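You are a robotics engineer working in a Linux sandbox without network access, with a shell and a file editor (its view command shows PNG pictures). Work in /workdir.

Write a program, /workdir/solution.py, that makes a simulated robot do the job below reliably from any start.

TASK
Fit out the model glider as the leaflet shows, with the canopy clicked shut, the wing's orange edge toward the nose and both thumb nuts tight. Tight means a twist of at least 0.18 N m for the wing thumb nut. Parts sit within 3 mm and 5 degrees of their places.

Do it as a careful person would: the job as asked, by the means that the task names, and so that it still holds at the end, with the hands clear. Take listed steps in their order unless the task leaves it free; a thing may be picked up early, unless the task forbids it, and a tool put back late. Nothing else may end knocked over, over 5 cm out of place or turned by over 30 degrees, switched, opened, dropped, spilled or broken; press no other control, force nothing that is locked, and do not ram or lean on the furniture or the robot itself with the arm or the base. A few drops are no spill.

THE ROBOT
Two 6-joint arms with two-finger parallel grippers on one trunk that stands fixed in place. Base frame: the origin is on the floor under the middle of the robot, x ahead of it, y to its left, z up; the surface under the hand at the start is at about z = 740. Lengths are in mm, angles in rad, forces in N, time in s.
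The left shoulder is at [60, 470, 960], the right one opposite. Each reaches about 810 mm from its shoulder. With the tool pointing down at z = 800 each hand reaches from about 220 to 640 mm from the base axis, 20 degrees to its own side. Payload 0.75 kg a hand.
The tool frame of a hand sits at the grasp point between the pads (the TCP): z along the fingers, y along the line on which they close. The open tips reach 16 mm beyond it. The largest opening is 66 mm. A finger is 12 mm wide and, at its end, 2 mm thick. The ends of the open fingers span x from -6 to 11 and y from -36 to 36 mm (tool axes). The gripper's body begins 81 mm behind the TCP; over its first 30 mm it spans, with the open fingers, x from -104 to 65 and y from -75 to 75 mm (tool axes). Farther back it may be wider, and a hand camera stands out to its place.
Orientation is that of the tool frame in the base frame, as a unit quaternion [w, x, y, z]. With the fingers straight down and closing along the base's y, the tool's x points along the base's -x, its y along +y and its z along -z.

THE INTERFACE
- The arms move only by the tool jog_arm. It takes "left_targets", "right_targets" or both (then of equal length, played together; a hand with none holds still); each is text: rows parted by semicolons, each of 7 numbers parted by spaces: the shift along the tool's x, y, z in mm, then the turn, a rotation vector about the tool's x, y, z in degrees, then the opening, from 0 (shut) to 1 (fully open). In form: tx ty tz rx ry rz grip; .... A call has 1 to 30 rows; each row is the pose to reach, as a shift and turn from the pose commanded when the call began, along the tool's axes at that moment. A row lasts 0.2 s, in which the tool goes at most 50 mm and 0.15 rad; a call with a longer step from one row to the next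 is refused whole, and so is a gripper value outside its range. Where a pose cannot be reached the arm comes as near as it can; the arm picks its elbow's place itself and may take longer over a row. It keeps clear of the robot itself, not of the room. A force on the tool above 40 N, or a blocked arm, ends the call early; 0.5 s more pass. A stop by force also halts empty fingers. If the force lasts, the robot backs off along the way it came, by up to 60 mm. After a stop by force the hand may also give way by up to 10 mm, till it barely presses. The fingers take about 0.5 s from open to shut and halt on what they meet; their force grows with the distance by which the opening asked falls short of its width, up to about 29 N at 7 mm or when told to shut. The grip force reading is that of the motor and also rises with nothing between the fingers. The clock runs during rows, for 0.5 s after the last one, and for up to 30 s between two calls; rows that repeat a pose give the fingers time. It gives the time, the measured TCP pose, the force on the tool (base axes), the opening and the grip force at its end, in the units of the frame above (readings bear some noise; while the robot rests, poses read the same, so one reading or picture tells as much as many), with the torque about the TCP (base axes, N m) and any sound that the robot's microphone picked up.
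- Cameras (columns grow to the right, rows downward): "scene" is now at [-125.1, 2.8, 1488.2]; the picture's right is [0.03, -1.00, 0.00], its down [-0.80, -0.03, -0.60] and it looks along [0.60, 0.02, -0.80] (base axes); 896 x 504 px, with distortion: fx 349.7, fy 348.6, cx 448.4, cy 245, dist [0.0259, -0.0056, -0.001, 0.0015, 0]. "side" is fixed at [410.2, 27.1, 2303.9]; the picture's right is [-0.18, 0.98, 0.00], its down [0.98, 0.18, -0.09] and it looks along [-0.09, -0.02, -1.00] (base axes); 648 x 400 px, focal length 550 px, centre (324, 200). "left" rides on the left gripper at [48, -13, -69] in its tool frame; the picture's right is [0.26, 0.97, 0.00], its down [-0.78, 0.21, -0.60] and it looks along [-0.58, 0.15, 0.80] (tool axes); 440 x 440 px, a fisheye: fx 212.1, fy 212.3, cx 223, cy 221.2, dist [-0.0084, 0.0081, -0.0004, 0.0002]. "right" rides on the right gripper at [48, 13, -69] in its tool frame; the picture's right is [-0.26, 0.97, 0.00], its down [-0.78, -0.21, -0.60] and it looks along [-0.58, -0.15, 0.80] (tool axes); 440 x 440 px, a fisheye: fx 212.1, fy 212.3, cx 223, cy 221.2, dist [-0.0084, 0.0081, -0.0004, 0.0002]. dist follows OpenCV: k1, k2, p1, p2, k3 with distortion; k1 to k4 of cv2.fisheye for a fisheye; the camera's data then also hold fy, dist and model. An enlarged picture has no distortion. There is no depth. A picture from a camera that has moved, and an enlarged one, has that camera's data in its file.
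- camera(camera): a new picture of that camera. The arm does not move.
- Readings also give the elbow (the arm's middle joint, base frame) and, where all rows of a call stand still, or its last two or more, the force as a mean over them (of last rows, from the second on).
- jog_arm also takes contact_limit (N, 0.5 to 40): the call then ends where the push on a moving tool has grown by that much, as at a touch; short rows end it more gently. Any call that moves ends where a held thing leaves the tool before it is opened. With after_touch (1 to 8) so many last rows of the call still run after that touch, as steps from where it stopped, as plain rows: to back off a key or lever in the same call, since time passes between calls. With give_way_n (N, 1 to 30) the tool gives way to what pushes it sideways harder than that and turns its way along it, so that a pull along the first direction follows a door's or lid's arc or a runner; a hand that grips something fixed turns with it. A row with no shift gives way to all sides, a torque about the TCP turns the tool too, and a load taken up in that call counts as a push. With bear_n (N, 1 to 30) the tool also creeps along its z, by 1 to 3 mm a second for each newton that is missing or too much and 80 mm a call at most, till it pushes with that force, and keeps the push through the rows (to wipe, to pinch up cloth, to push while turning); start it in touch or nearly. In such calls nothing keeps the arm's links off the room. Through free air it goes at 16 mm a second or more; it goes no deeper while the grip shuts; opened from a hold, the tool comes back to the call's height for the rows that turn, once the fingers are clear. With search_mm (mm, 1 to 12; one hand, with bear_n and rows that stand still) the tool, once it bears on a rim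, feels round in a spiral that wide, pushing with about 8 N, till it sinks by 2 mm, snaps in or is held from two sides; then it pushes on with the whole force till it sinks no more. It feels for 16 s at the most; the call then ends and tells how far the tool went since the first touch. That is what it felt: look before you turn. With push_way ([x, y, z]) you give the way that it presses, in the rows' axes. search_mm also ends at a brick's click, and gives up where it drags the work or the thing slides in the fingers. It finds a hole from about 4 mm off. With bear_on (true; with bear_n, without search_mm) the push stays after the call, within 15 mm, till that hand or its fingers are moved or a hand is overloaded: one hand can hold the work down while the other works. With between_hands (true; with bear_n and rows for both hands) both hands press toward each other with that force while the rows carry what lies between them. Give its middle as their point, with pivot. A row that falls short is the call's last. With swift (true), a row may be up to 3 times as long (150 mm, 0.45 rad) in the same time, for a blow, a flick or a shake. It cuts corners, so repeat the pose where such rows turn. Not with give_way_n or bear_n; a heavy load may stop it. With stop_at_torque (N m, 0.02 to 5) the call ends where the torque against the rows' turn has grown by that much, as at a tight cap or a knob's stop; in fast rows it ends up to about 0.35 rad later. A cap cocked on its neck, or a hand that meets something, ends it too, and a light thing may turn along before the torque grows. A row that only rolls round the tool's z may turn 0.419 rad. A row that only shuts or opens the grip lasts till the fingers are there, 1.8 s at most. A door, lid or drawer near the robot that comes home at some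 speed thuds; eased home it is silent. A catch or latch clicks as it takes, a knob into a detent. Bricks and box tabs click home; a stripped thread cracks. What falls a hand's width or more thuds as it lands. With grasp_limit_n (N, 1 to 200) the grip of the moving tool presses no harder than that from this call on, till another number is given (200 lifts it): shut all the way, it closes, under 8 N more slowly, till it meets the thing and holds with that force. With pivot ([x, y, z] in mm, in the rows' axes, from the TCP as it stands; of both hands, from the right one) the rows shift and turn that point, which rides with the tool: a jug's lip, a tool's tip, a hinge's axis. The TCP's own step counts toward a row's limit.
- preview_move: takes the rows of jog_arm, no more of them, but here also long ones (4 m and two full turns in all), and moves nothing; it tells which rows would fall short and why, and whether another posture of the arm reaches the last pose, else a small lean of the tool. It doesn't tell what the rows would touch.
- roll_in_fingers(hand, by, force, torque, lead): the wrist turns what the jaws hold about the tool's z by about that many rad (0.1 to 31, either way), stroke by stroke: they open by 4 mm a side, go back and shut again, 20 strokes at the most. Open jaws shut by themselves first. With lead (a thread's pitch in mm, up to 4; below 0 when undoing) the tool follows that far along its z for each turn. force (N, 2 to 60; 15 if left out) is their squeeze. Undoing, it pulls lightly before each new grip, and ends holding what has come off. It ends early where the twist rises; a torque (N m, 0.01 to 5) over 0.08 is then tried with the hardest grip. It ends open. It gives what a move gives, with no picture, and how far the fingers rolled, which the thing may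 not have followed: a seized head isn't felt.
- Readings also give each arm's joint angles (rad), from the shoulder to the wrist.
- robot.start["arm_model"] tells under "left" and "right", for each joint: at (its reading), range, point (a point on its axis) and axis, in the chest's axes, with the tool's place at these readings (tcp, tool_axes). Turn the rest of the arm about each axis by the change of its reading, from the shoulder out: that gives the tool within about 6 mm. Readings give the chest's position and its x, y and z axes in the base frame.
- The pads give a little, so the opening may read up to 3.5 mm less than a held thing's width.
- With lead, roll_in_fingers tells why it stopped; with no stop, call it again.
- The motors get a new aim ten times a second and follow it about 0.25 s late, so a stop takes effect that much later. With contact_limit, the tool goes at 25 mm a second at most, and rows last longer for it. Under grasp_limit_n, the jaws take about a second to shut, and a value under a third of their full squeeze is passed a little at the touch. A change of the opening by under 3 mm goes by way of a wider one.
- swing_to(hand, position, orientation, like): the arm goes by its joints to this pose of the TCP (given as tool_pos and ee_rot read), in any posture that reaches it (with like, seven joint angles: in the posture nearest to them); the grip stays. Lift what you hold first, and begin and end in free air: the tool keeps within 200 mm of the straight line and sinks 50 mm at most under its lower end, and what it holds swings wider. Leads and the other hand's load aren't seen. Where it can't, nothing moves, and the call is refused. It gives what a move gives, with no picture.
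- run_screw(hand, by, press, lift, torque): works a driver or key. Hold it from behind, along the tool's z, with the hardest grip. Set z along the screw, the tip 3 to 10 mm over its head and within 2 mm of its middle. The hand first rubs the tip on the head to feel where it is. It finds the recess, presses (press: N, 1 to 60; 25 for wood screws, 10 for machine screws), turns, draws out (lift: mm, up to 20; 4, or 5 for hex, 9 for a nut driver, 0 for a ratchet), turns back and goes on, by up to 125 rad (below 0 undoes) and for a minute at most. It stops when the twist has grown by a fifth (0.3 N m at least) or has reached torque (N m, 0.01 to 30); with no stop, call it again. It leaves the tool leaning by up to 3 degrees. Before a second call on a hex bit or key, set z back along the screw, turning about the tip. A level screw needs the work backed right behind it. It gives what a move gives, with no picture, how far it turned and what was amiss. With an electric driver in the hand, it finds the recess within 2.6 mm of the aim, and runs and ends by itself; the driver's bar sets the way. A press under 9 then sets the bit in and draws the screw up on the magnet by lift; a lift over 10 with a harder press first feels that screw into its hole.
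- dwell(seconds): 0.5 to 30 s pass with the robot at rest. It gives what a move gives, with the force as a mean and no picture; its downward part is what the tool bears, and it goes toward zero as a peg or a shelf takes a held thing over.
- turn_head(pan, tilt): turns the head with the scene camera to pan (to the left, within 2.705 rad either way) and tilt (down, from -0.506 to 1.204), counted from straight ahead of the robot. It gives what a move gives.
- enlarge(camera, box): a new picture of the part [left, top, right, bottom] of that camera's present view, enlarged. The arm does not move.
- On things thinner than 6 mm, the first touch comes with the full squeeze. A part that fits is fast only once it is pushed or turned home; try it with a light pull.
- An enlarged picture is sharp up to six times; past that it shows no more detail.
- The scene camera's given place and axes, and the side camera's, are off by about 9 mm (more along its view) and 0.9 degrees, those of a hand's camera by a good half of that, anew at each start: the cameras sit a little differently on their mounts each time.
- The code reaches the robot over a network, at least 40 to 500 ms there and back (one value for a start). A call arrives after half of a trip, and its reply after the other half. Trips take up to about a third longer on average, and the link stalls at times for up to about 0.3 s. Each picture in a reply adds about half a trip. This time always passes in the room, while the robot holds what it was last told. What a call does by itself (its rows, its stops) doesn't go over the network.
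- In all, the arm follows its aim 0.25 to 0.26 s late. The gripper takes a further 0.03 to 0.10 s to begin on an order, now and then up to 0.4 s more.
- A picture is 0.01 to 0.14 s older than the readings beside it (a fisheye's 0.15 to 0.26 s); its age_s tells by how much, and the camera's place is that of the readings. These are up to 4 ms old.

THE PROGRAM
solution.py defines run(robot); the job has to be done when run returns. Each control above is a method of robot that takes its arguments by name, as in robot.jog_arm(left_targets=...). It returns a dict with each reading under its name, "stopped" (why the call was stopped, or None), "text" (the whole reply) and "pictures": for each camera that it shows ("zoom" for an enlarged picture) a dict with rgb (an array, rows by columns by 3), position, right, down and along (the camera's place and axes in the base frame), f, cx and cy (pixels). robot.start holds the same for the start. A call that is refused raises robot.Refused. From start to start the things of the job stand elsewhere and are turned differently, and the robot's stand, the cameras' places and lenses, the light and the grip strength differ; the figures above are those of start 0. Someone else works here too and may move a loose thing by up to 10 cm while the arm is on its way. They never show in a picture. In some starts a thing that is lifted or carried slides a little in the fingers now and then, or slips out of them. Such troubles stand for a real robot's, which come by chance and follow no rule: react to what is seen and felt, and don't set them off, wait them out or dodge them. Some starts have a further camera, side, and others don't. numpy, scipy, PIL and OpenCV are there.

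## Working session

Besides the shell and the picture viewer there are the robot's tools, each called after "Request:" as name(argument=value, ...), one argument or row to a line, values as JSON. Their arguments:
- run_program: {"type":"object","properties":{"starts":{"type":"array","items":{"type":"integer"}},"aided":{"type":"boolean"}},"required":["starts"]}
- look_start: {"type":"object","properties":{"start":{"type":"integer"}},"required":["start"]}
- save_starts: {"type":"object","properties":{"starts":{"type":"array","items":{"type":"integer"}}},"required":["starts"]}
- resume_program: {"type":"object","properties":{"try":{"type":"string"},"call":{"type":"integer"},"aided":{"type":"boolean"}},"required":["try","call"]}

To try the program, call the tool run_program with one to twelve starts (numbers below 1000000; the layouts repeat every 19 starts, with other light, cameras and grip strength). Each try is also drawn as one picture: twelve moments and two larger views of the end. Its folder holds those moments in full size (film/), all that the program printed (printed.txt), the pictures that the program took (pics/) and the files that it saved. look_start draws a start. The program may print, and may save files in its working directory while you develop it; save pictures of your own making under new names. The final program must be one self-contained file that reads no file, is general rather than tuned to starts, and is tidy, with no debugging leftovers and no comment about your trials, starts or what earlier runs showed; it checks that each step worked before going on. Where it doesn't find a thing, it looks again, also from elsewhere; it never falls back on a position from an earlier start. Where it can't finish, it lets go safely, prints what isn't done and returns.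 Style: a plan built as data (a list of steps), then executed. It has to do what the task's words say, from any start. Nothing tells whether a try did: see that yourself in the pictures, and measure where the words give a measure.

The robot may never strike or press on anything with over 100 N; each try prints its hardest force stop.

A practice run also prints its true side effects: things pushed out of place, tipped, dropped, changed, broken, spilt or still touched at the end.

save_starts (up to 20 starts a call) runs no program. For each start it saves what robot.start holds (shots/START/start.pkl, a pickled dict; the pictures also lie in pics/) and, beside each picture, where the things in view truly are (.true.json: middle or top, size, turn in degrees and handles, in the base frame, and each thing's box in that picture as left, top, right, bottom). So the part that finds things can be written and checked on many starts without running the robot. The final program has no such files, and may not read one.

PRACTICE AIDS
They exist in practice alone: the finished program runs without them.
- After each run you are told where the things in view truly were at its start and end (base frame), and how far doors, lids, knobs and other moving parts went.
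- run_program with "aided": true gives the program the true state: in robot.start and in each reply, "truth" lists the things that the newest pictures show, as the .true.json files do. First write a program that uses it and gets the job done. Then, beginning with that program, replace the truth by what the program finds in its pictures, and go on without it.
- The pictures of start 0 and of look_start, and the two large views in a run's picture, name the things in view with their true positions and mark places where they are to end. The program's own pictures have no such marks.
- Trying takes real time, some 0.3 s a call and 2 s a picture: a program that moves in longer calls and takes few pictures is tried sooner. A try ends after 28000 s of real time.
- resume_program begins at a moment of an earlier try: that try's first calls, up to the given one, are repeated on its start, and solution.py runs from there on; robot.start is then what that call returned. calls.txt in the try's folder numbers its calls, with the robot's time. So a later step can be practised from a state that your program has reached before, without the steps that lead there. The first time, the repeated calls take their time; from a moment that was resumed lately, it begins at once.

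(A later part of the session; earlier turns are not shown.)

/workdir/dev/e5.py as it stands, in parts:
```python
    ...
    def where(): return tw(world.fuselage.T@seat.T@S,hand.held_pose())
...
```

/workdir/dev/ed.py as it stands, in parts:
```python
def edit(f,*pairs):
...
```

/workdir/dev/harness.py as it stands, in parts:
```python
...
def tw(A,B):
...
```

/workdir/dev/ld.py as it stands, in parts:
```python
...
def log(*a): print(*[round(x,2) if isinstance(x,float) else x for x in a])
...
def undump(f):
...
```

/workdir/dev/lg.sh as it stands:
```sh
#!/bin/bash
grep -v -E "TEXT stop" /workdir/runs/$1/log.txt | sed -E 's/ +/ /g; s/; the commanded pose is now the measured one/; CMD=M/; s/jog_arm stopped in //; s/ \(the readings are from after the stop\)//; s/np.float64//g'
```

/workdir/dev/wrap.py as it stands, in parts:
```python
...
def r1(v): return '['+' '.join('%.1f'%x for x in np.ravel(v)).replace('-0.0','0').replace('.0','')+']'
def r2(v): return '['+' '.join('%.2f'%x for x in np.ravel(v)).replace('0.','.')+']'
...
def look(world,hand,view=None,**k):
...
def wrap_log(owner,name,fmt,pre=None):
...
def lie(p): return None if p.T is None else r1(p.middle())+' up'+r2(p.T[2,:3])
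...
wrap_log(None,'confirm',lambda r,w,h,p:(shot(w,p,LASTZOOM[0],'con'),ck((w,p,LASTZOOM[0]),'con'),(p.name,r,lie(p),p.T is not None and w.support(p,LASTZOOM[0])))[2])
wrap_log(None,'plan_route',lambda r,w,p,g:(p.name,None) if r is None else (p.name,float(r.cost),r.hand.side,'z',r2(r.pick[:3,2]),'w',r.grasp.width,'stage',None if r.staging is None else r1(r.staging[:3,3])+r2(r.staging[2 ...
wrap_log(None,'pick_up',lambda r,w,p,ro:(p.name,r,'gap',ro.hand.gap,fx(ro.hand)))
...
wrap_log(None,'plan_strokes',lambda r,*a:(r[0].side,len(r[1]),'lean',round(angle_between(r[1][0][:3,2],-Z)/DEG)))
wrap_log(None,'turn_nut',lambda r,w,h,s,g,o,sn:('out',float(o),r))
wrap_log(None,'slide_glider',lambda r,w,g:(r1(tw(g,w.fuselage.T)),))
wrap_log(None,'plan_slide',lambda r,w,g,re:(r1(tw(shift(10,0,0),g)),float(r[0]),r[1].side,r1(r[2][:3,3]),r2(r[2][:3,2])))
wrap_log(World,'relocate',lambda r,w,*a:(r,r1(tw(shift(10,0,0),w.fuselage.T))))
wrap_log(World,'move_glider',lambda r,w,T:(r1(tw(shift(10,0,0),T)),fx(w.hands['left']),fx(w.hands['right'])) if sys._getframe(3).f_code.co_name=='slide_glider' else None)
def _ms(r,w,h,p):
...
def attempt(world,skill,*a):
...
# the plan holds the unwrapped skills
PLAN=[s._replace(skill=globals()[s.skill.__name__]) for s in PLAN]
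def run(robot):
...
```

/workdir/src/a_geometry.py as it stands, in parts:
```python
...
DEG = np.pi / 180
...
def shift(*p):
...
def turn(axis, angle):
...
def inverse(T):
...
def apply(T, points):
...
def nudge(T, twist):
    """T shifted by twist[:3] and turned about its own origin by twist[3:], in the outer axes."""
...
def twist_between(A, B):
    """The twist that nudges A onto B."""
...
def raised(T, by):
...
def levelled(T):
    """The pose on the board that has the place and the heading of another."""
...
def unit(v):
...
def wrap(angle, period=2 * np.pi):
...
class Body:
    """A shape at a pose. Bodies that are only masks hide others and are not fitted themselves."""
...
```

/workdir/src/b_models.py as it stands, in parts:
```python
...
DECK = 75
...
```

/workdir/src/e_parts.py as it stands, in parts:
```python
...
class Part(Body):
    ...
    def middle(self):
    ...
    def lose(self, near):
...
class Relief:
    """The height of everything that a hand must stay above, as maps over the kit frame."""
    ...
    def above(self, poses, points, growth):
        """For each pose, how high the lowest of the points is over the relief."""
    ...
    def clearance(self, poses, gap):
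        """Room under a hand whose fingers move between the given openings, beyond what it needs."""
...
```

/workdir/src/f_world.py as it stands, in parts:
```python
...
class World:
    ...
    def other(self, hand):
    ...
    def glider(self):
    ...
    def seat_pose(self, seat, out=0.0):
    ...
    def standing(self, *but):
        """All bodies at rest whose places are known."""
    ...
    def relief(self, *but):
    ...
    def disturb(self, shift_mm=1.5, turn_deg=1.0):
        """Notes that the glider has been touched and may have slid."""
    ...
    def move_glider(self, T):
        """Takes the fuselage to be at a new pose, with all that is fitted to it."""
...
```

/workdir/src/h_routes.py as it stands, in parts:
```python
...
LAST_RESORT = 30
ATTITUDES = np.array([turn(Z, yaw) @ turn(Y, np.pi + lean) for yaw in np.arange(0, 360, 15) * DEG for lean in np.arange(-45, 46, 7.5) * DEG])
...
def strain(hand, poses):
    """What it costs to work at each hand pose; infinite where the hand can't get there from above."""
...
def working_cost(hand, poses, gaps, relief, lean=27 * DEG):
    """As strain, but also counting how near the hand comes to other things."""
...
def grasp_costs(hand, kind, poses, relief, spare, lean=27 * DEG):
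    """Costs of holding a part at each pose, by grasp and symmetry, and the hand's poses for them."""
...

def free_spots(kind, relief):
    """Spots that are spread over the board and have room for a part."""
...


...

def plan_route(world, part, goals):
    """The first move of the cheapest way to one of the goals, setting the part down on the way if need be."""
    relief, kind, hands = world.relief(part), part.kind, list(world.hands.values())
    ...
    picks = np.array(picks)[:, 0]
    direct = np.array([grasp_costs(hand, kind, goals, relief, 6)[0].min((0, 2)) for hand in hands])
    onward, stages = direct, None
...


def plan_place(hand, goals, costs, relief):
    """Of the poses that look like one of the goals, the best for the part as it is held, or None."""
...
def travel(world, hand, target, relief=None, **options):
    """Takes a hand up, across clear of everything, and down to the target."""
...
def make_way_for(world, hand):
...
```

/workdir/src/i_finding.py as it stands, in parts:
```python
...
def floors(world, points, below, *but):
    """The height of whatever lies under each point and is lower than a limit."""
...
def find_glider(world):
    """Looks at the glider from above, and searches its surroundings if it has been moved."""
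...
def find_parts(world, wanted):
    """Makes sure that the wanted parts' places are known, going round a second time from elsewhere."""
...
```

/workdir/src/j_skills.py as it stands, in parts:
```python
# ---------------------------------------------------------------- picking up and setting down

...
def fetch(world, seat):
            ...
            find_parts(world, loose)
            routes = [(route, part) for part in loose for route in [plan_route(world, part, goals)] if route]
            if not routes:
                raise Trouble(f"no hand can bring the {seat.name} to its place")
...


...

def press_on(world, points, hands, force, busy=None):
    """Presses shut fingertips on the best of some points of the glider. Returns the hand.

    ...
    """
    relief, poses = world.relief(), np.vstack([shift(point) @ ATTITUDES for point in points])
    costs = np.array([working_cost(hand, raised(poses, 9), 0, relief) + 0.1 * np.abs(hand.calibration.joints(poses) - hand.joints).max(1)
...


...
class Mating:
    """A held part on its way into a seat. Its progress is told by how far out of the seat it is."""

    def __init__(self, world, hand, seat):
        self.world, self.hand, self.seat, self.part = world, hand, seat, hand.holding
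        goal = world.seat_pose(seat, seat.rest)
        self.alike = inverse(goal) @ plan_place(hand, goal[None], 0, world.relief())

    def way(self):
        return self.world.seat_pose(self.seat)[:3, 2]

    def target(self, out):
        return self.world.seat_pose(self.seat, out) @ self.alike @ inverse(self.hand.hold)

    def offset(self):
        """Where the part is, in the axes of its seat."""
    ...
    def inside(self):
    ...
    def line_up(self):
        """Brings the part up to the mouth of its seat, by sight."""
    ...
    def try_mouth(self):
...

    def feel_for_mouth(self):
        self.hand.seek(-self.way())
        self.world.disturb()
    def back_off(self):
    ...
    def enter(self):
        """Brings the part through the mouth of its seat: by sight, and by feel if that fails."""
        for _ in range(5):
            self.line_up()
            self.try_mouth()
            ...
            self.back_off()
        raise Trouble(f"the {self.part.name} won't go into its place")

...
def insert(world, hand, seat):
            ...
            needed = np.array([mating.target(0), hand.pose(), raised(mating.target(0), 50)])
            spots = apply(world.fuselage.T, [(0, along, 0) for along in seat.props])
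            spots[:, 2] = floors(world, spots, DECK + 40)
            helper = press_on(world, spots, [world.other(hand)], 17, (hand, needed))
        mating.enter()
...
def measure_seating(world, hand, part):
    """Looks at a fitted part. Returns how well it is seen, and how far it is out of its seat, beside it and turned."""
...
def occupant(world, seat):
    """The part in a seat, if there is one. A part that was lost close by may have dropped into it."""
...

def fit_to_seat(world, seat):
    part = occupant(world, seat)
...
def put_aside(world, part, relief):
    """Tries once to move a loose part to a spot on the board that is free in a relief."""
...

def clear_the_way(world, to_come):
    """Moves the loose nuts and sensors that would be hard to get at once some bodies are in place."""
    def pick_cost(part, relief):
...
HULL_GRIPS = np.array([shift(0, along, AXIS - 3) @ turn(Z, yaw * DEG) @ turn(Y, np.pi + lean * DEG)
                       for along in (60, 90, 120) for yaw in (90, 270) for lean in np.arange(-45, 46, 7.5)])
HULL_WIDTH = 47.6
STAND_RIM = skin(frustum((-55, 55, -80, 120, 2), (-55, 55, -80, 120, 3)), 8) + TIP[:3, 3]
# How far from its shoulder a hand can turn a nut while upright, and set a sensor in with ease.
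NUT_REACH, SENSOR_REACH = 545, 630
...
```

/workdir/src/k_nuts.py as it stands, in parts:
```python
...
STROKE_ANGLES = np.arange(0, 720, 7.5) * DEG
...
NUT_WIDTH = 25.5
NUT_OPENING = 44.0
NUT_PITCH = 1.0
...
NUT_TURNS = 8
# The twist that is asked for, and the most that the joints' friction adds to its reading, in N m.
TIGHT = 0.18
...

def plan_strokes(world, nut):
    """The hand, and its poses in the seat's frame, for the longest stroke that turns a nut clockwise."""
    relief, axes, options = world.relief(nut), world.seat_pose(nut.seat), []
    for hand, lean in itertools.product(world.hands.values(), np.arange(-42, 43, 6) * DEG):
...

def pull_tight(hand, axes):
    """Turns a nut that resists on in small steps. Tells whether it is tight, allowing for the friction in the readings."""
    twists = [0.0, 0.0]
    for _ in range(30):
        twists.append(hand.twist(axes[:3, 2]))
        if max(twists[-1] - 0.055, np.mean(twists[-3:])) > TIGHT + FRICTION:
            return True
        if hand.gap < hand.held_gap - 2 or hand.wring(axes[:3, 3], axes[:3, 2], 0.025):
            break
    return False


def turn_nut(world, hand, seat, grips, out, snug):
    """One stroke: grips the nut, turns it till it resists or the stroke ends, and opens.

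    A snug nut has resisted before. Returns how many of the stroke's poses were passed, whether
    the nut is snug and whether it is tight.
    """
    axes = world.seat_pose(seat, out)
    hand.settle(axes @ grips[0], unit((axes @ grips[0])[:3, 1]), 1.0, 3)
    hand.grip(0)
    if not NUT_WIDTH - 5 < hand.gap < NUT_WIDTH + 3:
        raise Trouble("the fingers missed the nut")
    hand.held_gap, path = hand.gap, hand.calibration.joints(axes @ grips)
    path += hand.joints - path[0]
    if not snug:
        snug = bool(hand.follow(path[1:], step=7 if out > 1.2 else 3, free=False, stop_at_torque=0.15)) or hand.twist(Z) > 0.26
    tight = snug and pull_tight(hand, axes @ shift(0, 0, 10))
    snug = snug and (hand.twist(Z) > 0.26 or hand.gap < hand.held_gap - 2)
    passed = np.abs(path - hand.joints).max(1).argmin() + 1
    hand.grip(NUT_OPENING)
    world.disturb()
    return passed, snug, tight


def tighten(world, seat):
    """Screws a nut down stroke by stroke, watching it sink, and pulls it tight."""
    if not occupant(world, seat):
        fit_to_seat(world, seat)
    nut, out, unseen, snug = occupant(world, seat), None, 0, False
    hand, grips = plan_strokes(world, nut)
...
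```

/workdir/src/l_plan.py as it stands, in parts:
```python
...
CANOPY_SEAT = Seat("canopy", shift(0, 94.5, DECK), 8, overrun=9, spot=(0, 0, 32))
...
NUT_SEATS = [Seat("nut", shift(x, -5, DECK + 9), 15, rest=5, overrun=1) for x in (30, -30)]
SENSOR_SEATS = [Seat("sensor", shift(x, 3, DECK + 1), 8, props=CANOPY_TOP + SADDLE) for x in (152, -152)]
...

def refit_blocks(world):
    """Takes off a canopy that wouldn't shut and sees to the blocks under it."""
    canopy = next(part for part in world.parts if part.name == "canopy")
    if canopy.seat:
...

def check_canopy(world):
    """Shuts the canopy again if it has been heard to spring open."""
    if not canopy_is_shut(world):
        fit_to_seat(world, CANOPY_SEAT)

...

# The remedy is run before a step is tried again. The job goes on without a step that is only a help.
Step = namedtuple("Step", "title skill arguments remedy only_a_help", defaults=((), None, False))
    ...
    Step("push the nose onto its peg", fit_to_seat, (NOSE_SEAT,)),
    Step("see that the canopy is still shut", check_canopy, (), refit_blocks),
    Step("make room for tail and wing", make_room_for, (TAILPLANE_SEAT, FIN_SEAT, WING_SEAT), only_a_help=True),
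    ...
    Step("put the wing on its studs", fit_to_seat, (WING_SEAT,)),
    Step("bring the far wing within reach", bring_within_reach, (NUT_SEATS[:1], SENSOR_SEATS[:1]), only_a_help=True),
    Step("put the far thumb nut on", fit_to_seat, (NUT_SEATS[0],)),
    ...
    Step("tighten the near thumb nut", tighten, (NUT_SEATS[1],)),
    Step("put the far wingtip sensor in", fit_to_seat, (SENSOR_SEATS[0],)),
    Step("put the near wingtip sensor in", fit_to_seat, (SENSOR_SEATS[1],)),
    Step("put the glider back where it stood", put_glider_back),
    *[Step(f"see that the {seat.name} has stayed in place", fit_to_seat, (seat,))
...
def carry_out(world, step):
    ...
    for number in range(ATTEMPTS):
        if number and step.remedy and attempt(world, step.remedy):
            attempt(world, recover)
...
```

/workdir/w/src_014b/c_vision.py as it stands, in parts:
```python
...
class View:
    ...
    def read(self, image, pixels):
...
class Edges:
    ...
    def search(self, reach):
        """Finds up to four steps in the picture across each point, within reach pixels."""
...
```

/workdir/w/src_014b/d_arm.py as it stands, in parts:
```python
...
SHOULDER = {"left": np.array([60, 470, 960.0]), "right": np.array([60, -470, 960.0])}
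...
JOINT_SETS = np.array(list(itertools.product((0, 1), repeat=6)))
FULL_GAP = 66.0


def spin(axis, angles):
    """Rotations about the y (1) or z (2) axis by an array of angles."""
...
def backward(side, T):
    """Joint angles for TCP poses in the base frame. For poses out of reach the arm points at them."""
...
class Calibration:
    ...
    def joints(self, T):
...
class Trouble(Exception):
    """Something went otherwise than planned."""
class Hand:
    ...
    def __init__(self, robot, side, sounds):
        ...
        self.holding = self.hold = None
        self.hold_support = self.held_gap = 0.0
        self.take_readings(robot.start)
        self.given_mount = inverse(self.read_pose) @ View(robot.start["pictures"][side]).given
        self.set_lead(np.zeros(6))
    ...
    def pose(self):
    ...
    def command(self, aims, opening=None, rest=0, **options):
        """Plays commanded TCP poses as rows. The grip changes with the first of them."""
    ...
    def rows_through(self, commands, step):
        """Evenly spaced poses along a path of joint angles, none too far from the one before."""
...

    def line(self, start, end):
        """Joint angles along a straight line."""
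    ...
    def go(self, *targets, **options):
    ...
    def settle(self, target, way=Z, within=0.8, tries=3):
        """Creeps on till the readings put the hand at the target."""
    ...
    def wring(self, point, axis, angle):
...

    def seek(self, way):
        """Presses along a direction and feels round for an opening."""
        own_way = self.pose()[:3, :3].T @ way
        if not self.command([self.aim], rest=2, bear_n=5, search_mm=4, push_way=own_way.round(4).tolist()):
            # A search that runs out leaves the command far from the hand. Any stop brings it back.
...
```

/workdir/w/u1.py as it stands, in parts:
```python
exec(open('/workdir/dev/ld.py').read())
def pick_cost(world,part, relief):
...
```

```bash
cd /workdir && cp -r src w/src_018 && cat > /tmp/e.py <<'E'
exec(open('dev/ed.py').read())
edit('src/d_arm.py',
('''    def line(self, start, end):''','''    def trace(self, path, step, **options):
        """Moves the command just as a path of joint angles moves, so that joints with little to do stay still."""
        return self.command(self.rows_through(backward(self.side, self.aim) + path - path[0], step), **options)

    def line(self, start, end):'''),
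('''        self.hold_support = self.held_gap = 0.0
''','''        self.hold_support = self.held_gap = 0.0
        self.idle_twists = [ROLL_FRICTION] * 2
'''),
('''FULL_GAP = 66.0
''','''FULL_GAP = 66.0
# The most that friction adds to the reading of a twist about the fingers, in N m.
ROLL_FRICTION = 0.2
'''),
('''    def seek(self, way):
        """Presses along a direction and feels round for an opening."""''','''    def seek(self, way, width):
        """Presses along a direction and feels round for an opening."""'''),
('search_mm=4,','search_mm=width,'))

edit('src/k_nuts.py',
(('# The twist that is asked for, and','\n\ndef plan_strokes'),'''# The twist that is asked for, in N m.
TIGHT = 0.18
'''),
(('def pull_tight','ENDOFFILE'),''))
E
cat dev/ed.py
```

```text
def edit(f,*pairs):
    s=open(f).read()
    for a,b in pairs:
        if isinstance(a,tuple):
            i=s.index(a[0]); j=s.index(a[1],i+1) if a[1] else len(s); s=s[:i]+b+s[j:]
        else:
            assert s.count(a)==1,(f,a,s.count(a)); s=s.replace(a,b)
    open(f,'w').write(s)
```

```bash
cd /workdir && grep -h "measure_seating" runs/018_*/log.txt | awk '{print $4, int($6*10)/10}' | sort | uniq -c | awk '{printf "%s %s:%s  ", $2,$3,$1} END{print ""}'; for s in 58 70; do dev/lg.sh 018_start$s | sed -n '/tighten the far/,/put the near thumb/p' | grep -E "measure_seating|turn_nut|grip 0" | cut -c1-90 | head -30; done
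```

```text
ballast 0.4:4  ballast 0.5:10  ballast 0.6:2  battery 0.5:3  battery 0.6:10  canopy 0.5:5  canopy 0.6:11  canopy 0.7:9  fin 0.5:1  fin 0.6:19  fin 0.7:3  logger 0.5:2  logger 0.6:12  nose 0.5:1  nose 0.6:6  nose 0.7:13  nose 0.8:3  nut 0:3  nut 0.4:2  nut 0.5:106  nut 0.6:107  nut 0.7:21  sensor 0.2:1  sensor 0.4:3  sensor 0.5:19  sensor 0.6:22  tailplane 0.6:6  tailplane 0.7:6  wing 0.5:1  wing 0.6:7  wing 0.7:4  
[519 752] measure_seating nut sup 0.65 out 5.7 beside 0.3 turned 0.2
[524 760] grip 0.0 22.9 [22.3 -123 95.3]
[527 774] turn_nut out 5.67 (np.int64(37), False, False)
[531 782] measure_seating nut sup 0.62 out 6.0 beside 0.9 turned 0.3
[533 785] grip 0.0 22.9 [22.4 -121.2 96.7]
[536 794] turn_nut out 5.42 (np.int64(37), False, False)
[540 803] measure_seating nut sup 0.62 out 4.3 beside 0.2 turned 0.1
[545 810] grip 0.0 23.2 [18.9 -122.9 96]
[548 821] turn_nut out 4.25 (np.int64(37), False, False)
[552 830] measure_seating nut sup 0.66 out 3.3 beside 0.1 turned 0.2
[555 834] grip 0.0 23.1 [17 -125.1 95.1]
[558 848] turn_nut out 3.33 (np.int64(37), False, False)
[562 856] measure_seating nut sup 0.64 out 2.7 beside 0.2 turned 0.1
[566 862] grip 0.0 23.2 [14.7 -125.8 94.1]
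[569 874] turn_nut out 2.71 (np.int64(37), False, False)
[573 883] measure_seating nut sup 0.69 out 1.8 beside 0.5 turned 0.2
[577 890] grip 0.0 23.2 [13.1 -126.6 93.1]
[580 902] turn_nut out 1.8 (np.int64(37), False, False)
[584 910] measure_seating nut sup 0.72 out 1.1 beside 0.3 turned 0.1
[588 916] grip 0.0 23.2 [12.7 -127.5 92.1]
[592 937] turn_nut out 1.08 (np.int64(37), False, False)
[596 946] measure_seating nut sup 0.73 out 0.3 beside 0.3 turned 0.1
[600 952] grip 0.0 23.2 [9.2 -128.9 90.9]
[604 974] turn_nut out 0.31 (np.int64(37), False, False)
[608 983] measure_seating nut sup 0.73 out -0.0 beside 0.3 turned 0.2
[612 988] grip 0.0 23.2 [6.3 -130.7 90.7]
[627 1010] turn_nut out 0.0 (np.int64(7), True, True)
[631 1012] measure_seating nut sup 0.71 out -0.3 beside 0.2 turned 0.2
[378 541] measure_seating nut sup 0.58 out 5.5 beside 0.3 turned 0.3
[383 549] grip 0.0 23.2 [44.8 -7.2 96.5]
[386 562] turn_nut out 5.46 (np.int64(37), False, False)
[390 570] measure_seating nut sup 0.59 out 5.4 beside 1.2 turned 0.4
[394 576] grip 0.0 23.2 [45.8 -5.5 96.6]
[397 589] turn_nut out 5.21 (np.int64(37), False, False)
[401 598] measure_seating nut sup 0.60 out 4.7 beside 0.6 turned 0.3
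[405 604] grip 0.0 23.2 [47.4 -4.2 94.5]
[408 618] turn_nut out 4.66 (np.int64(37), False, False)
[412 626] measure_seating nut sup 0.51 out 3.1 beside 1.1 turned 0.6
[416 633] grip 0.0 23.2 [47 -2.1 93.6]
[419 644] turn_nut out 3.05 (np.int64(37), False, False)
[423 653] measure_seating nut sup 0.53 out 2.3 beside 1.0 turned 0.5
[428 660] grip 0.0 23.4 [44.2 -3.2 91.8]
[431 674] turn_nut out 2.28 (np.int64(37), False, False)
[435 683] measure_seating nut sup 0.53 out 1.6 beside 1.0 turned 0.4
[439 689] grip 0.0 23.2 [43.5 -2.9 92.2]
[442 701] turn_nut out 1.57 (np.int64(37), False, False)
[446 710] measure_seating nut sup 0.55 out 1.0 beside 0.9 turned 0.4
[450 716] grip 0.0 23.2 [41.9 -3.5 91.1]
[454 736] turn_nut out 1.02 (np.int64(37), False, False)
[458 745] measure_seating nut sup 0.55 out 0.3 beside 0.8 turned 0.3
[461 750] grip 0.0 23.2 [42 -2.3 91.9]
[465 774] turn_nut out 0.34 (np.int64(37), False, False)
[469 783] measure_seating nut sup 0.54 out -0.3 beside 0.9 turned 0.4
[474 791] grip 0.0 23.2 [44.3 -1.2 96.2]
[492 816] turn_nut out 0.0 (np.int64(6), True, False)
[495 818] measure_seating nut sup 0.53 out -0.3 beside 0.9 turned 0.4
[498 823] grip 0.0 25.0 [39.6 -0.7 90.8]
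[529 862] turn_nut out 0.0 (np.int64(7), True, False)
```

```bash
cd /workdir && cat > /tmp/e.py <<'E'
exec(open('dev/ed.py').read())
edit('src/d_arm.py',
('''    def line(self, start, end):''','''    def trace(self, path, step, **options):
        """Moves the command just as a path of joint angles moves, so that joints with little to do stay still."""
        return self.command(self.rows_through(backward(self.side, self.aim) + path - path[0], step), **options)

    def line(self, start, end):'''),
('''        self.hold_support = self.held_gap = 0.0
''','''        self.hold_support = self.held_gap = 0.0
        self.idle_twists = [ROLL_FRICTION] * 2
'''),
('''FULL_GAP = 66.0
''','''FULL_GAP = 66.0
# The most that friction adds to the reading of a twist about the fingers, in N m.
ROLL_FRICTION = 0.2
'''),
('''    def seek(self, way):
''','''    def seek(self, way, width):
'''),
('search_mm=4,','search_mm=width,'))

edit('src/k_nuts.py',
(('# The twist that is asked for, and','\n\ndef plan_strokes'),'''# The twist that is asked for, in N m.
TIGHT = 0.18
'''),
(('def pull_tight',None),'''def pull_tight(hand, axes):
    """Turns a nut that resists on in small steps, till it is well past tight or the fingers slip. Returns the twist that it took."""
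    friction, twists, most = np.mean(hand.idle_twists), [0.0, 0.0], 0.0
    for _ in range(30):
        twists.append(hand.twist(axes[:3, 2]) - friction)
        twist = max(np.mean(twists[-3:]), twists[-1] - 0.07)
        most = max(most, twist)
        if twist > TIGHT + 0.08 or most > max(twist, TIGHT) + 0.04:
            break
        if hand.gap < hand.held_gap - 2 or hand.wring(axes[:3, 3], axes[:3, 2], 0.025):
            break
    return most


def turn_nut(world, hand, seat, grips, out, snug):
    """One stroke: grips the nut, turns it till it resists or the stroke ends, opens and turns back.

    A snug nut has resisted before. Returns the angle of the stroke and the twist that the nut took.
    """
    axes = world.seat_pose(seat, out)
    hand.settle(axes @ grips[0], unit((axes @ grips[0])[:3, 1]), 1.0, 4)
    hand.grip(0)
    if not NUT_WIDTH - 5 < hand.gap < NUT_WIDTH + 3:
        raise Trouble("the fingers missed the nut")
    hand.held_gap, path = hand.gap, hand.calibration.joints(axes @ grips)
    path += hand.joints - path[0]
    if snug or hand.trace(path, 7 if out > 1.2 else 3, stop_at_torque=0.15) or hand.twist(Z) > 0.26:
        twist = pull_tight(hand, axes @ shift(0, 0, 10))
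    else:
        twist = 0.0
        hand.idle_twists.append(abs(hand.twist(Z)))
    passed = np.abs(path - hand.joints).max(1).argmin()
    hand.grip(NUT_OPENING)
    hand.trace(path[max(passed, 1)::-1], 7, rest=1)
    world.disturb()
    return STROKE_ANGLES[passed], twist


def tighten(world, seat):
    """Screws a nut down stroke by stroke, watching it sink, and pulls it tight."""
    if not occupant(world, seat):
        fit_to_seat(world, seat)
    nut, out, twist, margin = occupant(world, seat), None, 0.0, 0.04
    hand, grips = plan_strokes(world, nut)
    make_way_for(world, hand)
    travel(world, hand, world.seat_pose(seat, 22) @ grips[0], opening=NUT_OPENING, rest=1)
    for _ in range(int(NUT_TURNS * 2 * np.pi / STROKE_ANGLES[len(grips) - 1]) + 4):
        seen = measure_seating(world, hand, nut)
        if seen.support < 0.3:
            nut.lose(nut.middle())
            raise Trouble("the nut isn't on its stud")
        if twist > TIGHT + margin:
            break
        # Fingers that slip on the nut time and again can't do much more than is asked for.
        margin = max(margin - 0.015 * (twist > TIGHT), 0)
        out = np.clip(seen.out, 0, seat.rest + 1) if out is None else np.clip(seen.out, max(out - 1, 0), out + 0.5)
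        if np.linalg.norm(hand.miss(world.seat_pose(seat, out) @ grips[0], Z)[0]) > 5:
            hand.go(world.seat_pose(seat, out + 1) @ grips[0], step=7, rest=1)
        angle, twist = turn_nut(world, hand, seat, grips, out, twist > 0.1)
        out = max(out - NUT_PITCH * angle / (2 * np.pi), 0)
    hand.go(raised(hand.pose(), 30), step=10)
    hand.grip(FULL_GAP)
    if twist <= TIGHT + margin:
        raise Trouble("the nut doesn't get tight")
    if min(out, seen.out) > 1.5:
        raise Trouble("the nut jams above the wing")
'''))

edit('src/h_routes.py',
('''def plan_route(world, part, goals):
    """The first move of the cheapest way to one of the goals, setting the part down on the way if need be."""''',
'''def plan_route(world, part, goals, surcharges=(0, 0)):
    """The first move of the cheapest way to one of the goals, setting the part down on the way if need be.

    The surcharges are what it costs besides to do the last move with each hand.
    """'''),
('''grasp_costs(hand, kind, goals, relief, 6)[0].min((0, 2)) for hand in hands])''',
 '''grasp_costs(hand, kind, goals, relief, 6)[0].min((0, 2)) + more for hand, more in zip(hands, surcharges)])'''),
('''def free_spots(''','''def pick_cost(world, part, relief):
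    return min(grasp_costs(hand, part.kind, part.T[None], relief, 10)[0].min() for hand in world.hands.values())


def free_spots('''))

edit('src/j_skills.py',
('''            routes = [(route, part) for part in loose for route in [plan_route(world, part, goals)] if route]
''','''            helping = [prop_cost(world, world.other(each), seat) / 3 for each in world.hands.values()]
            routes = [(route, part) for part in loose for route in [plan_route(world, part, goals, helping)] if route]
'''),
('''def press_on(world, points, hands, force, busy=None):''','''def pressing_poses(points):
    return np.vstack([shift(point) @ ATTITUDES for point in points])


def prop_spots(world, seat):
    spots = apply(world.fuselage.T, [(0, along, 0) for along in seat.props])
    return np.c_[spots[:, :2], floors(world, spots, DECK + 40)]


def prop_cost(world, hand, seat):
    """What it costs a hand to hold the glider down while a part goes into a seat."""
    return working_cost(hand, raised(pressing_poses(prop_spots(world, seat)), 9), 0, world.relief()).min() if seat.props else 0


def press_on(world, points, hands, force, busy=None):'''),
('''world.relief(), np.vstack([shift(point) @ ATTITUDES for point in points])''','''world.relief(), pressing_poses(points)'''),
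('''            spots = apply(world.fuselage.T, [(0, along, 0) for along in seat.props])
            spots[:, 2] = floors(world, spots, DECK + 40)
            helper = press_on(world, spots, [world.other(hand)], 17, (hand, needed))''',
'''            helper = press_on(world, prop_spots(world, seat), [world.other(hand)], 17, (hand, needed))'''),
('''    """A held part on its way into a seat. Its progress is told by how far out of the seat it is."""
''','''    """A held part on its way into a seat. Its progress is told by how far out of the seat it is.

    The allowance makes up for a sideways drift that the hand has shown on its last stretch.
    """
'''),
('''        self.alike = inverse(goal) @ plan_place(hand, goal[None], 0, world.relief())
''','''        self.alike = inverse(goal) @ plan_place(hand, goal[None], 0, world.relief())
        self.allowance = np.zeros(2)
'''),
('''        return self.world.seat_pose(self.seat, out) @ self.alike @ inverse(self.hand.hold)''',
'''        return self.world.seat_pose(self.seat, out) @ shift(*self.allowance, 0) @ self.alike @ inverse(self.hand.hold)'''),
('''    def feel_for_mouth(self):
        self.hand.seek(-self.way())''','''    def feel_for_mouth(self, width):
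        self.hand.seek(-self.way(), width)'''),
(('''        for _ in range(5):
            self.line_up()''','''        raise Trouble(f"the {self.part.name} won't'''),'''        for width in (4, 4, 5, 5, 6, 6):
            self.line_up()
            self.try_mouth()
            self.look()
            drift = self.offset()[:2]
            if not self.inside() and np.linalg.norm(drift) < width + 0.5:
                self.feel_for_mouth(width)
                self.look()
            if self.inside():
                self.allowance = np.zeros(2)
                return
            self.allowance = np.clip(self.allowance - 0.6 * drift, -4, 4)
            self.back_off()
'''),
(('def clear_the_way','# ------'),'''def relief_with(world, to_come, *but):
    """The relief as it will be when some bodies have been added about where they are meant to be."""
    return Relief(world.standing(*but) + [Body(body.shape, shift(x, y, 0) @ body.T) for body in to_come for x in (-10, 10) for y in (-15, 15)],
                  world.base)


def clear_the_way(world, to_come):
    """Moves the loose nuts and sensors that would be hard to get at once some bodies are in place."""
    for part in [p for p in world.parts if p.name in ("nut", "sensor") and not p.seat]:
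        for _ in range(4):
            find_parts(world, [part])
            later = relief_with(world, to_come, part)
            if pick_cost(world, part, later) <= pick_cost(world, part, world.relief(part)) + 1.2:
                break
            put_aside(world, part, later)


'''),
(('# How far from its shoulder a hand can turn',None),'''# How far from its shoulder a hand can turn a nut while upright, set a sensor in with ease, and hold the glider down.
REACH = dict(nut=545, sensor=630, prop=680)


def slide_path(start, goal):
    return np.array([nudge(start, twist_between(start, goal) * share) for share in np.linspace(0, 1, 9)])


def glider_at(world, T):
    return [Body(body.shape, T @ inverse(world.fuselage.T) @ body.T) for body in world.glider()]


def hull_costs(world, poses):
    """For each pose of the glider, each hand and each grip, what it costs to hold the hull."""
    room = world.relief().clearance(world.fuselage.T @ HULL_GRIPS, FULL_GAP)
    crowded = np.where(room > 0.5, np.clip(1 - room / 6, 0, None) + HULL_GRIPS[:, 1, 3] / 100, np.inf)
    return np.array([[strain(hand, T @ HULL_GRIPS) + crowded for hand in world.hands.values()] for T in poses])


def plan_slide(world, goal):
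    """The hand and the grip with which to slide the glider toward a pose, and how far they get it."""
    path = slide_path(world.fuselage.T, goal)
    costs = hull_costs(world, path)
    costs = costs[0] + np.maximum.accumulate(costs)[3:] + np.linspace(8, 0, len(path) - 3)[:, None, None]
    if not np.isfinite(costs.min()):
        raise Trouble("no hand can slide the glider")
    leg, number, grip = np.unravel_index(costs.argmin(), costs.shape)
    return list(world.hands.values())[number], HULL_GRIPS[grip], path[3 + leg]


def is_near(T, goal, shift_mm, turn_deg):
    miss = twist_between(T, goal)
    return np.linalg.norm(miss[:3]) < shift_mm and abs(miss[5]) < turn_deg * DEG


def drag_glider(world, hand, grip, goal):
    """Grips the hull and slides the glider over the board to about a pose."""
    make_way_for(world, hand)
    travel(world, hand, raised(world.fuselage.T @ grip, 60), opening=FULL_GAP, rest=1)
    world.look(hand)
    hand.go(world.fuselage.T @ grip, step=7, rest=1)
    hand.settle(world.fuselage.T @ grip, within=1.5, tries=2)
    hand.grip(0)
    if not HULL_WIDTH - 5 < hand.gap < HULL_WIDTH + 3:
        raise Trouble("the fingers missed the hull")
    grip, aim = inverse(world.fuselage.T) @ hand.pose(), goal
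    for _ in range(3):
        hand.go(*(slide_path(world.fuselage.T, aim)[1:] @ grip), step=5, free=False, rest=1)
        world.move_glider(levelled(hand.pose() @ inverse(grip)))
        world.disturb(4, 3)
        world.look(hand)
        grip = shift(0, 0, grip[2, 3] - hand.pose()[2, 3]) @ inverse(world.fuselage.T) @ hand.pose()
        if is_near(world.fuselage.T, goal, 10, 5):
            break
        most = np.array([25, 25, 0, 0, 0, 0.3])
        aim = nudge(goal, np.clip(twist_between(world.fuselage.T, goal), -most, most))
    hand.relax()
    hand.grip(FULL_GAP)
    hand.go(raised(hand.pose(), 60), step=10)
    world.disturb(2, 1)
    find_glider(world)


def slide_glider(world, goal):
    """Slides the glider to about a pose, with one hand after the other if it is far."""
    for _ in range(4):
        drag_glider(world, *plan_slide(world, goal))
        if is_near(world.fuselage.T, goal, 25, 10):
            return
    raise Trouble("the glider doesn't slide to where it should")


def reach_cost(world, T, seats):
    """How hard it is to fill some seats when the glider is at a pose."""
    shoulders = apply(world.base, list(SHOULDER.values()))[:, :2]
    loose = [part.last_seen if part.T is None else part.middle() for part in world.parts if not part.seat]
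    distant = np.linalg.norm(shoulders - np.mean(loose, axis=0)[:2], axis=1) if loose else np.zeros(2)

    def overreach(points, job):
        distances = np.linalg.norm(apply(T, points)[:, None, :2] - shoulders, axis=2).min(0)
        return (np.clip(distances - REACH[job], 0, None) / 30) ** 2

    return sum((overreach([seat.T[:3, 3]], seat.name) + 1.5 * (distant > distant.min())
                + (overreach([(0, along, 0) for along in seat.props], "prop")[::-1] if seat.props else 0)).min() for seat in seats)


def handiest_place(world, seats):
    """The pose of the glider that is best for filling some seats, counting the bother of sliding it there."""
    here, fixtures = world.fuselage.T, Relief([world.board], world.base)
    places = [shift(x, y, 0) @ world.glider_home @ turn(Z, yaw * DEG)
              for x, y, yaw in itertools.product((0, -10, -20), range(-150, 151, 30), range(-24, 25, 12))]
    places = [T for T in places if fixtures.above(slide_path(here, T)[2:], STAND_RIM, 0).min() > 0]
    holds, options = hull_costs(world, [here] + places), [(reach_cost(world, here, seats), here)]
    for T, hold in zip(places, holds[1:]):
        away = twist_between(world.glider_home, T)
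        bother = 1.5 + abs(away[1]) / 150 + abs(away[5]) / 0.7 + min(0.2 * (holds[0] + hold).min(), 1.5 + 0.2 * hold.min())
        options.append((reach_cost(world, T, seats) + bother, T))
    options = [T for cost, T in sorted(options, key=lambda o: o[0]) if np.isfinite(cost)]
    # Loose parts that the glider is in the way of must come free.
    covered = [part for part in world.parts if part.T is not None and not part.seat
               and pick_cost(world, part, world.relief(part)) > LAST_RESORT > pick_cost(world, part, fixtures)]
    return next((T for T in options if all(pick_cost(world, part, Relief([world.board] + glider_at(world, T), world.base))
                                           < pick_cost(world, part, fixtures) + 1 for part in covered)), options[0])


def bring_within_reach(world, *seats):
    """Slides the glider to a handier place if that is worth it."""
    goal = handiest_place(world, seats)
    if goal is not world.fuselage.T:
        clear_the_way(world, glider_at(world, goal))
        slide_glider(world, goal)


def put_glider_back(world):
    """Slides the glider back if it doesn't stand about where it stood at first."""
    if not is_near(world.fuselage.T, world.glider_home, 25, 14):
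        slide_glider(world, world.glider_home)
'''))

edit('src/l_plan.py',
('def refit_blocks(world):','def refit_blocks(world, canopy_seat):'),
('''    canopy = next(part for part in world.parts if part.name == "canopy")''','''    canopy = next(part for part in world.parts if part.name == canopy_seat.name)'''),
('''def check_canopy(world):''','''def check_canopy(world, seat):'''),
('''        fit_to_seat(world, CANOPY_SEAT)''','''        fit_to_seat(world, seat)'''),
('check_canopy, (), refit_blocks','check_canopy, (CANOPY_SEAT,), refit_blocks'),
('# The remedy is run before a step is tried again.','# The remedy is run, with the same arguments, before a step is tried again.\n#'),
(('    Step("bring the far wing within reach"','    Step("put the glider back'),'''    Step("bring the far wing within reach", bring_within_reach, (NUT_SEATS[0], SENSOR_SEATS[0]), only_a_help=True),
    Step("put the far thumb nut on", fit_to_seat, (NUT_SEATS[0],), bring_within_reach),
    Step("tighten the far thumb nut", tighten, (NUT_SEATS[0],), bring_within_reach),
    Step("put the near thumb nut on", fit_to_seat, (NUT_SEATS[1],), bring_within_reach),
    Step("tighten the near thumb nut", tighten, (NUT_SEATS[1],), bring_within_reach),
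    Step("bring the wingtips within reach", bring_within_reach, SENSOR_SEATS, only_a_help=True),
    Step("put the far wingtip sensor in", fit_to_seat, (SENSOR_SEATS[0],), bring_within_reach),
    Step("put the near wingtip sensor in", fit_to_seat, (SENSOR_SEATS[1],), bring_within_reach),
'''),
('attempt(world, step.remedy):','attempt(world, step.remedy, *step.arguments):'))
edit('dev/wrap.py',
("lambda r,w,p,g:(p.name,None)","lambda r,w,p,*g:(p.name,None)"),
("wrap_log(None,'turn_nut',lambda r,w,h,s,g,o,sn:('out',float(o),r))","wrap_log(None,'turn_nut',lambda r,w,h,s,g,o,sn:('out',float(o),'angle %.0f twist %.2f friction %.2f'%(r[0]/DEG,r[1],np.mean(h.idle_twists))))"),
("wrap_log(None,'plan_slide',lambda r,w,g,re:(r1(tw(shift(10,0,0),g)),float(r[0]),r[1].side,r1(r[2][:3,3]),r2(r[2][:3,2])))",
 "wrap_log(None,'plan_slide',lambda r,w,g:(r1(tw(shift(10,0,0),g)),r[0].side,r1(r[1][:3,3]),r2(r[1][:3,2]),'leg',r1(tw(shift(10,0,0),r[2]))))\nwrap_log(None,'handiest_place',lambda r,w,s:(r is w.fuselage.T,r1(tw(shift(10,0,0),r))))\nwrap_log(None,'put_aside',lambda r,w,p,re:(p.name,lie(p)))"),
("=='slide_glider' else","=='drag_glider' else"),
("PLAN=[s._replace(skill=globals()[s.skill.__name__]) for s in PLAN]","PLAN=[s._replace(skill=globals()[s.skill.__name__]) for s in PLAN]"))
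E
python3 /tmp/e.py && grep -n -A3 "The remedy is run" src/l_plan.py && cat > w/u2.py <<'E'
exec(open('/workdir/dev/ld.py').read())
import re
for d in sorted(glob.glob('runs/018_start*'))+sorted(glob.glob('runs/017_start*'))[:0]:
    L=open(d+'/log.txt').read()
    for title,seats in (('bring the far wing',(NUT_SEATS[0],SENSOR_SEATS[0])),('put the far wingtip',SENSOR_SEATS)):
        m=re.search(r'\[(\d+) \d+\] ===== '+title,L)
        if not m: continue
        w,_=undump(d+'/ck/step%04d.pkl'%int(m[1])); t=time.time()
        g=handiest_place(w,seats); s=''
        if g is not w.fuselage.T:
            h,gr,leg=plan_slide(w,g); s=f'{h.side} {gr[:3,3]} {gr[:3,2]} leg {tw(shift(10,0,0),leg)[[0,1,5]]}'
            s+=' clear '+str([(p.name,round(pick_cost(w,p,w.relief(p)),1),round(pick_cost(w,p,relief_with(w,glider_at(w,g),p)),1)) for p in w.parts if not p.seat]).replace('np.float64','')
        print(d[-2:],int(d[-2:])%19,title[-8:],'here',tw(shift(10,0,0),w.fuselage.T)[[0,1,5]].round(),'%.1f'%reach_cost(w,w.fuselage.T,seats),'->',tw(shift(10,0,0),g)[[0,1,5]].round(),'%.1f'%reach_cost(w,g,seats),s,'%.0fs'%(time.time()-t),flush=True)
E
python3 w/u2.py
```

```text
66:# The remedy is run, with the same arguments, before a step is tried again.
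67-# The job goes on without a step that is only a help.
68-Step = namedtuple("Step", "title skill arguments remedy only_a_help", defaults=((), None, False))
69-
57 0 far wing here [ 2.  1. -0.] 1.1 -> [ 2.  1. -0.] 1.1  1s
58 1 far wing here [11. -6.  5.] 14.2 -> [-19. -31. -24.] 0.3 right [ 0.  60.  54.7] [ 0.    0.38 -0.92] leg [-18.52 -31.35 -23.89] clear [('nut', (0.3), (0.3)), ('nut', (0.0), (0.0)), ('sensor', (0.0), (0.6)), ('sensor', (0.6), (1.3))] 2s
58 1  wingtip here [ -38. -125.   -8.] 4.7 -> [ -38. -125.   -8.] 4.7  1s
59 2 far wing here [ 3. -5. -1.] 0.0 -> [ 3. -5. -1.] 0.0  1s
59 2  wingtip here [-11. -33.  -8.] 0.0 -> [-11. -33.  -8.] 0.0  1s
60 3 far wing here [ 3. -1. -1.] 2.9 -> [-22. -30.   0.] 0.1 right [ 0.  60.  54.7] [ 0.    0.26 -0.97] leg [-21.7  -30.35   0.04] clear [('nut', (0.1), (0.1)), ('nut', (0.0), (0.2)), ('sensor', (0.0), (0.0)), ('sensor', (0.0), (0.0))] 2s
60 3  wingtip here [-31. -32.  -3.] 0.0 -> [-31. -32.  -3.] 0.0  1s
62 5 far wing here [ 2.  3. -0.] 24.1 -> [-21. -90.   0.] 2.4 left [  0.  120.   54.7] [-0.   -0.5  -0.87] leg [-20.54 -90.34   0.05] clear [('nut', (inf), (inf)), ('nut', (0.0), (0.0)), ('sensor', (0.0), (0.0)), ('sensor', (0.2), (0.2))] 3s
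65 8 far wing here [ 2. -2. -0.] 6.1 -> [-19. -60.  -0.] 0.0 left [ 0.  60.  54.7] [-0.   -0.13 -0.99] leg [-19.29 -60.    -0.06] clear [('nut', (0.0), (0.2)), ('nut', (0.1), (0.1)), ('sensor', (0.2), (0.2)), ('sensor', (0.0), (0.0))] 2s
65 8  wingtip here [-24. -70.  -3.] 0.0 -> [-24. -70.  -3.] 0.0  1s
66 9 far wing here [ 3.  1. -1.] 26.7 -> [ -20. -151.  -24.] 1.2 left [  0.  120.   54.7] [-0.   -0.61 -0.79] leg [ -14.4  -113.34  -18.13] clear [('nut', (0.0), (0.0)), ('nut', (0.0), (0.0)), ('sensor', (0.0), (inf)), ('sensor', (0.0), (inf))] 2s
66 9  wingtip here [-36. 162.  -3.] 28.7 -> [  -0. -151.  -24.] 1.4 left [ 0.  60.  54.7] [-0.   -0.38 -0.92] leg [-13.46 -33.93 -15.92] clear [('sensor', (0.0), (inf)), ('sensor', (0.0), (inf))] 1s
68 11 far wing here [ 2. -0.  0.] 0.0 -> [ 2. -0.  0.] 0.0  1s
68 11  wingtip here [-20. -19.  -3.] 0.0 -> [-20. -19.  -3.] 0.0  1s
70 13 far wing here [ 2. -1. -1.] 1.5 -> [ 2. -1. -1.] 1.5  1s
70 13  wingtip here [-13.   7.  -6.] 0.2 -> [-13.   7.  -6.] 0.2  1s
71 14 far wing here [ 5. -5.  0.] 40.6 -> [ -20. -150.  -12.] 1.0 left [  0.  120.   54.7] [-0.   -0.61 -0.79] leg [ -17.09 -131.81  -10.48] clear [('nut', (2.1), (2.1)), ('nut', (0.0), (0.0)), ('sensor', (0.0), (0.0)), ('sensor', (0.7), (1.5))] 2s
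71 14  wingtip here [ -36. -166.   -4.] 0.2 -> [ -36. -166.   -4.] 0.2  1s
73 16 far wing here [ 5. -4. -2.] 10.0 -> [ -19. -150.  -12.] 0.0 left [ 0.  60.  54.7] [-0.   -0.5  -0.87] leg [ -19.39 -149.71  -11.96] clear [('nut', (0.0), (0.6)), ('nut', (0.0), (0.0)), ('sensor', (0.4), (0.4)), ('sensor', (0.0), (0.0))] 2s
73 16  wingtip here [ -37. -156.  -17.] 0.0 -> [ -37. -156.  -17.] 0.0  1s
74 17 far wing here [  6. -11.  -3.] 0.6 -> [  6. -11.  -3.] 0.6  1s
74 17  wingtip here [-22. -36. -10.] 0.0 -> [-22. -36. -10.] 0.0  1s
```

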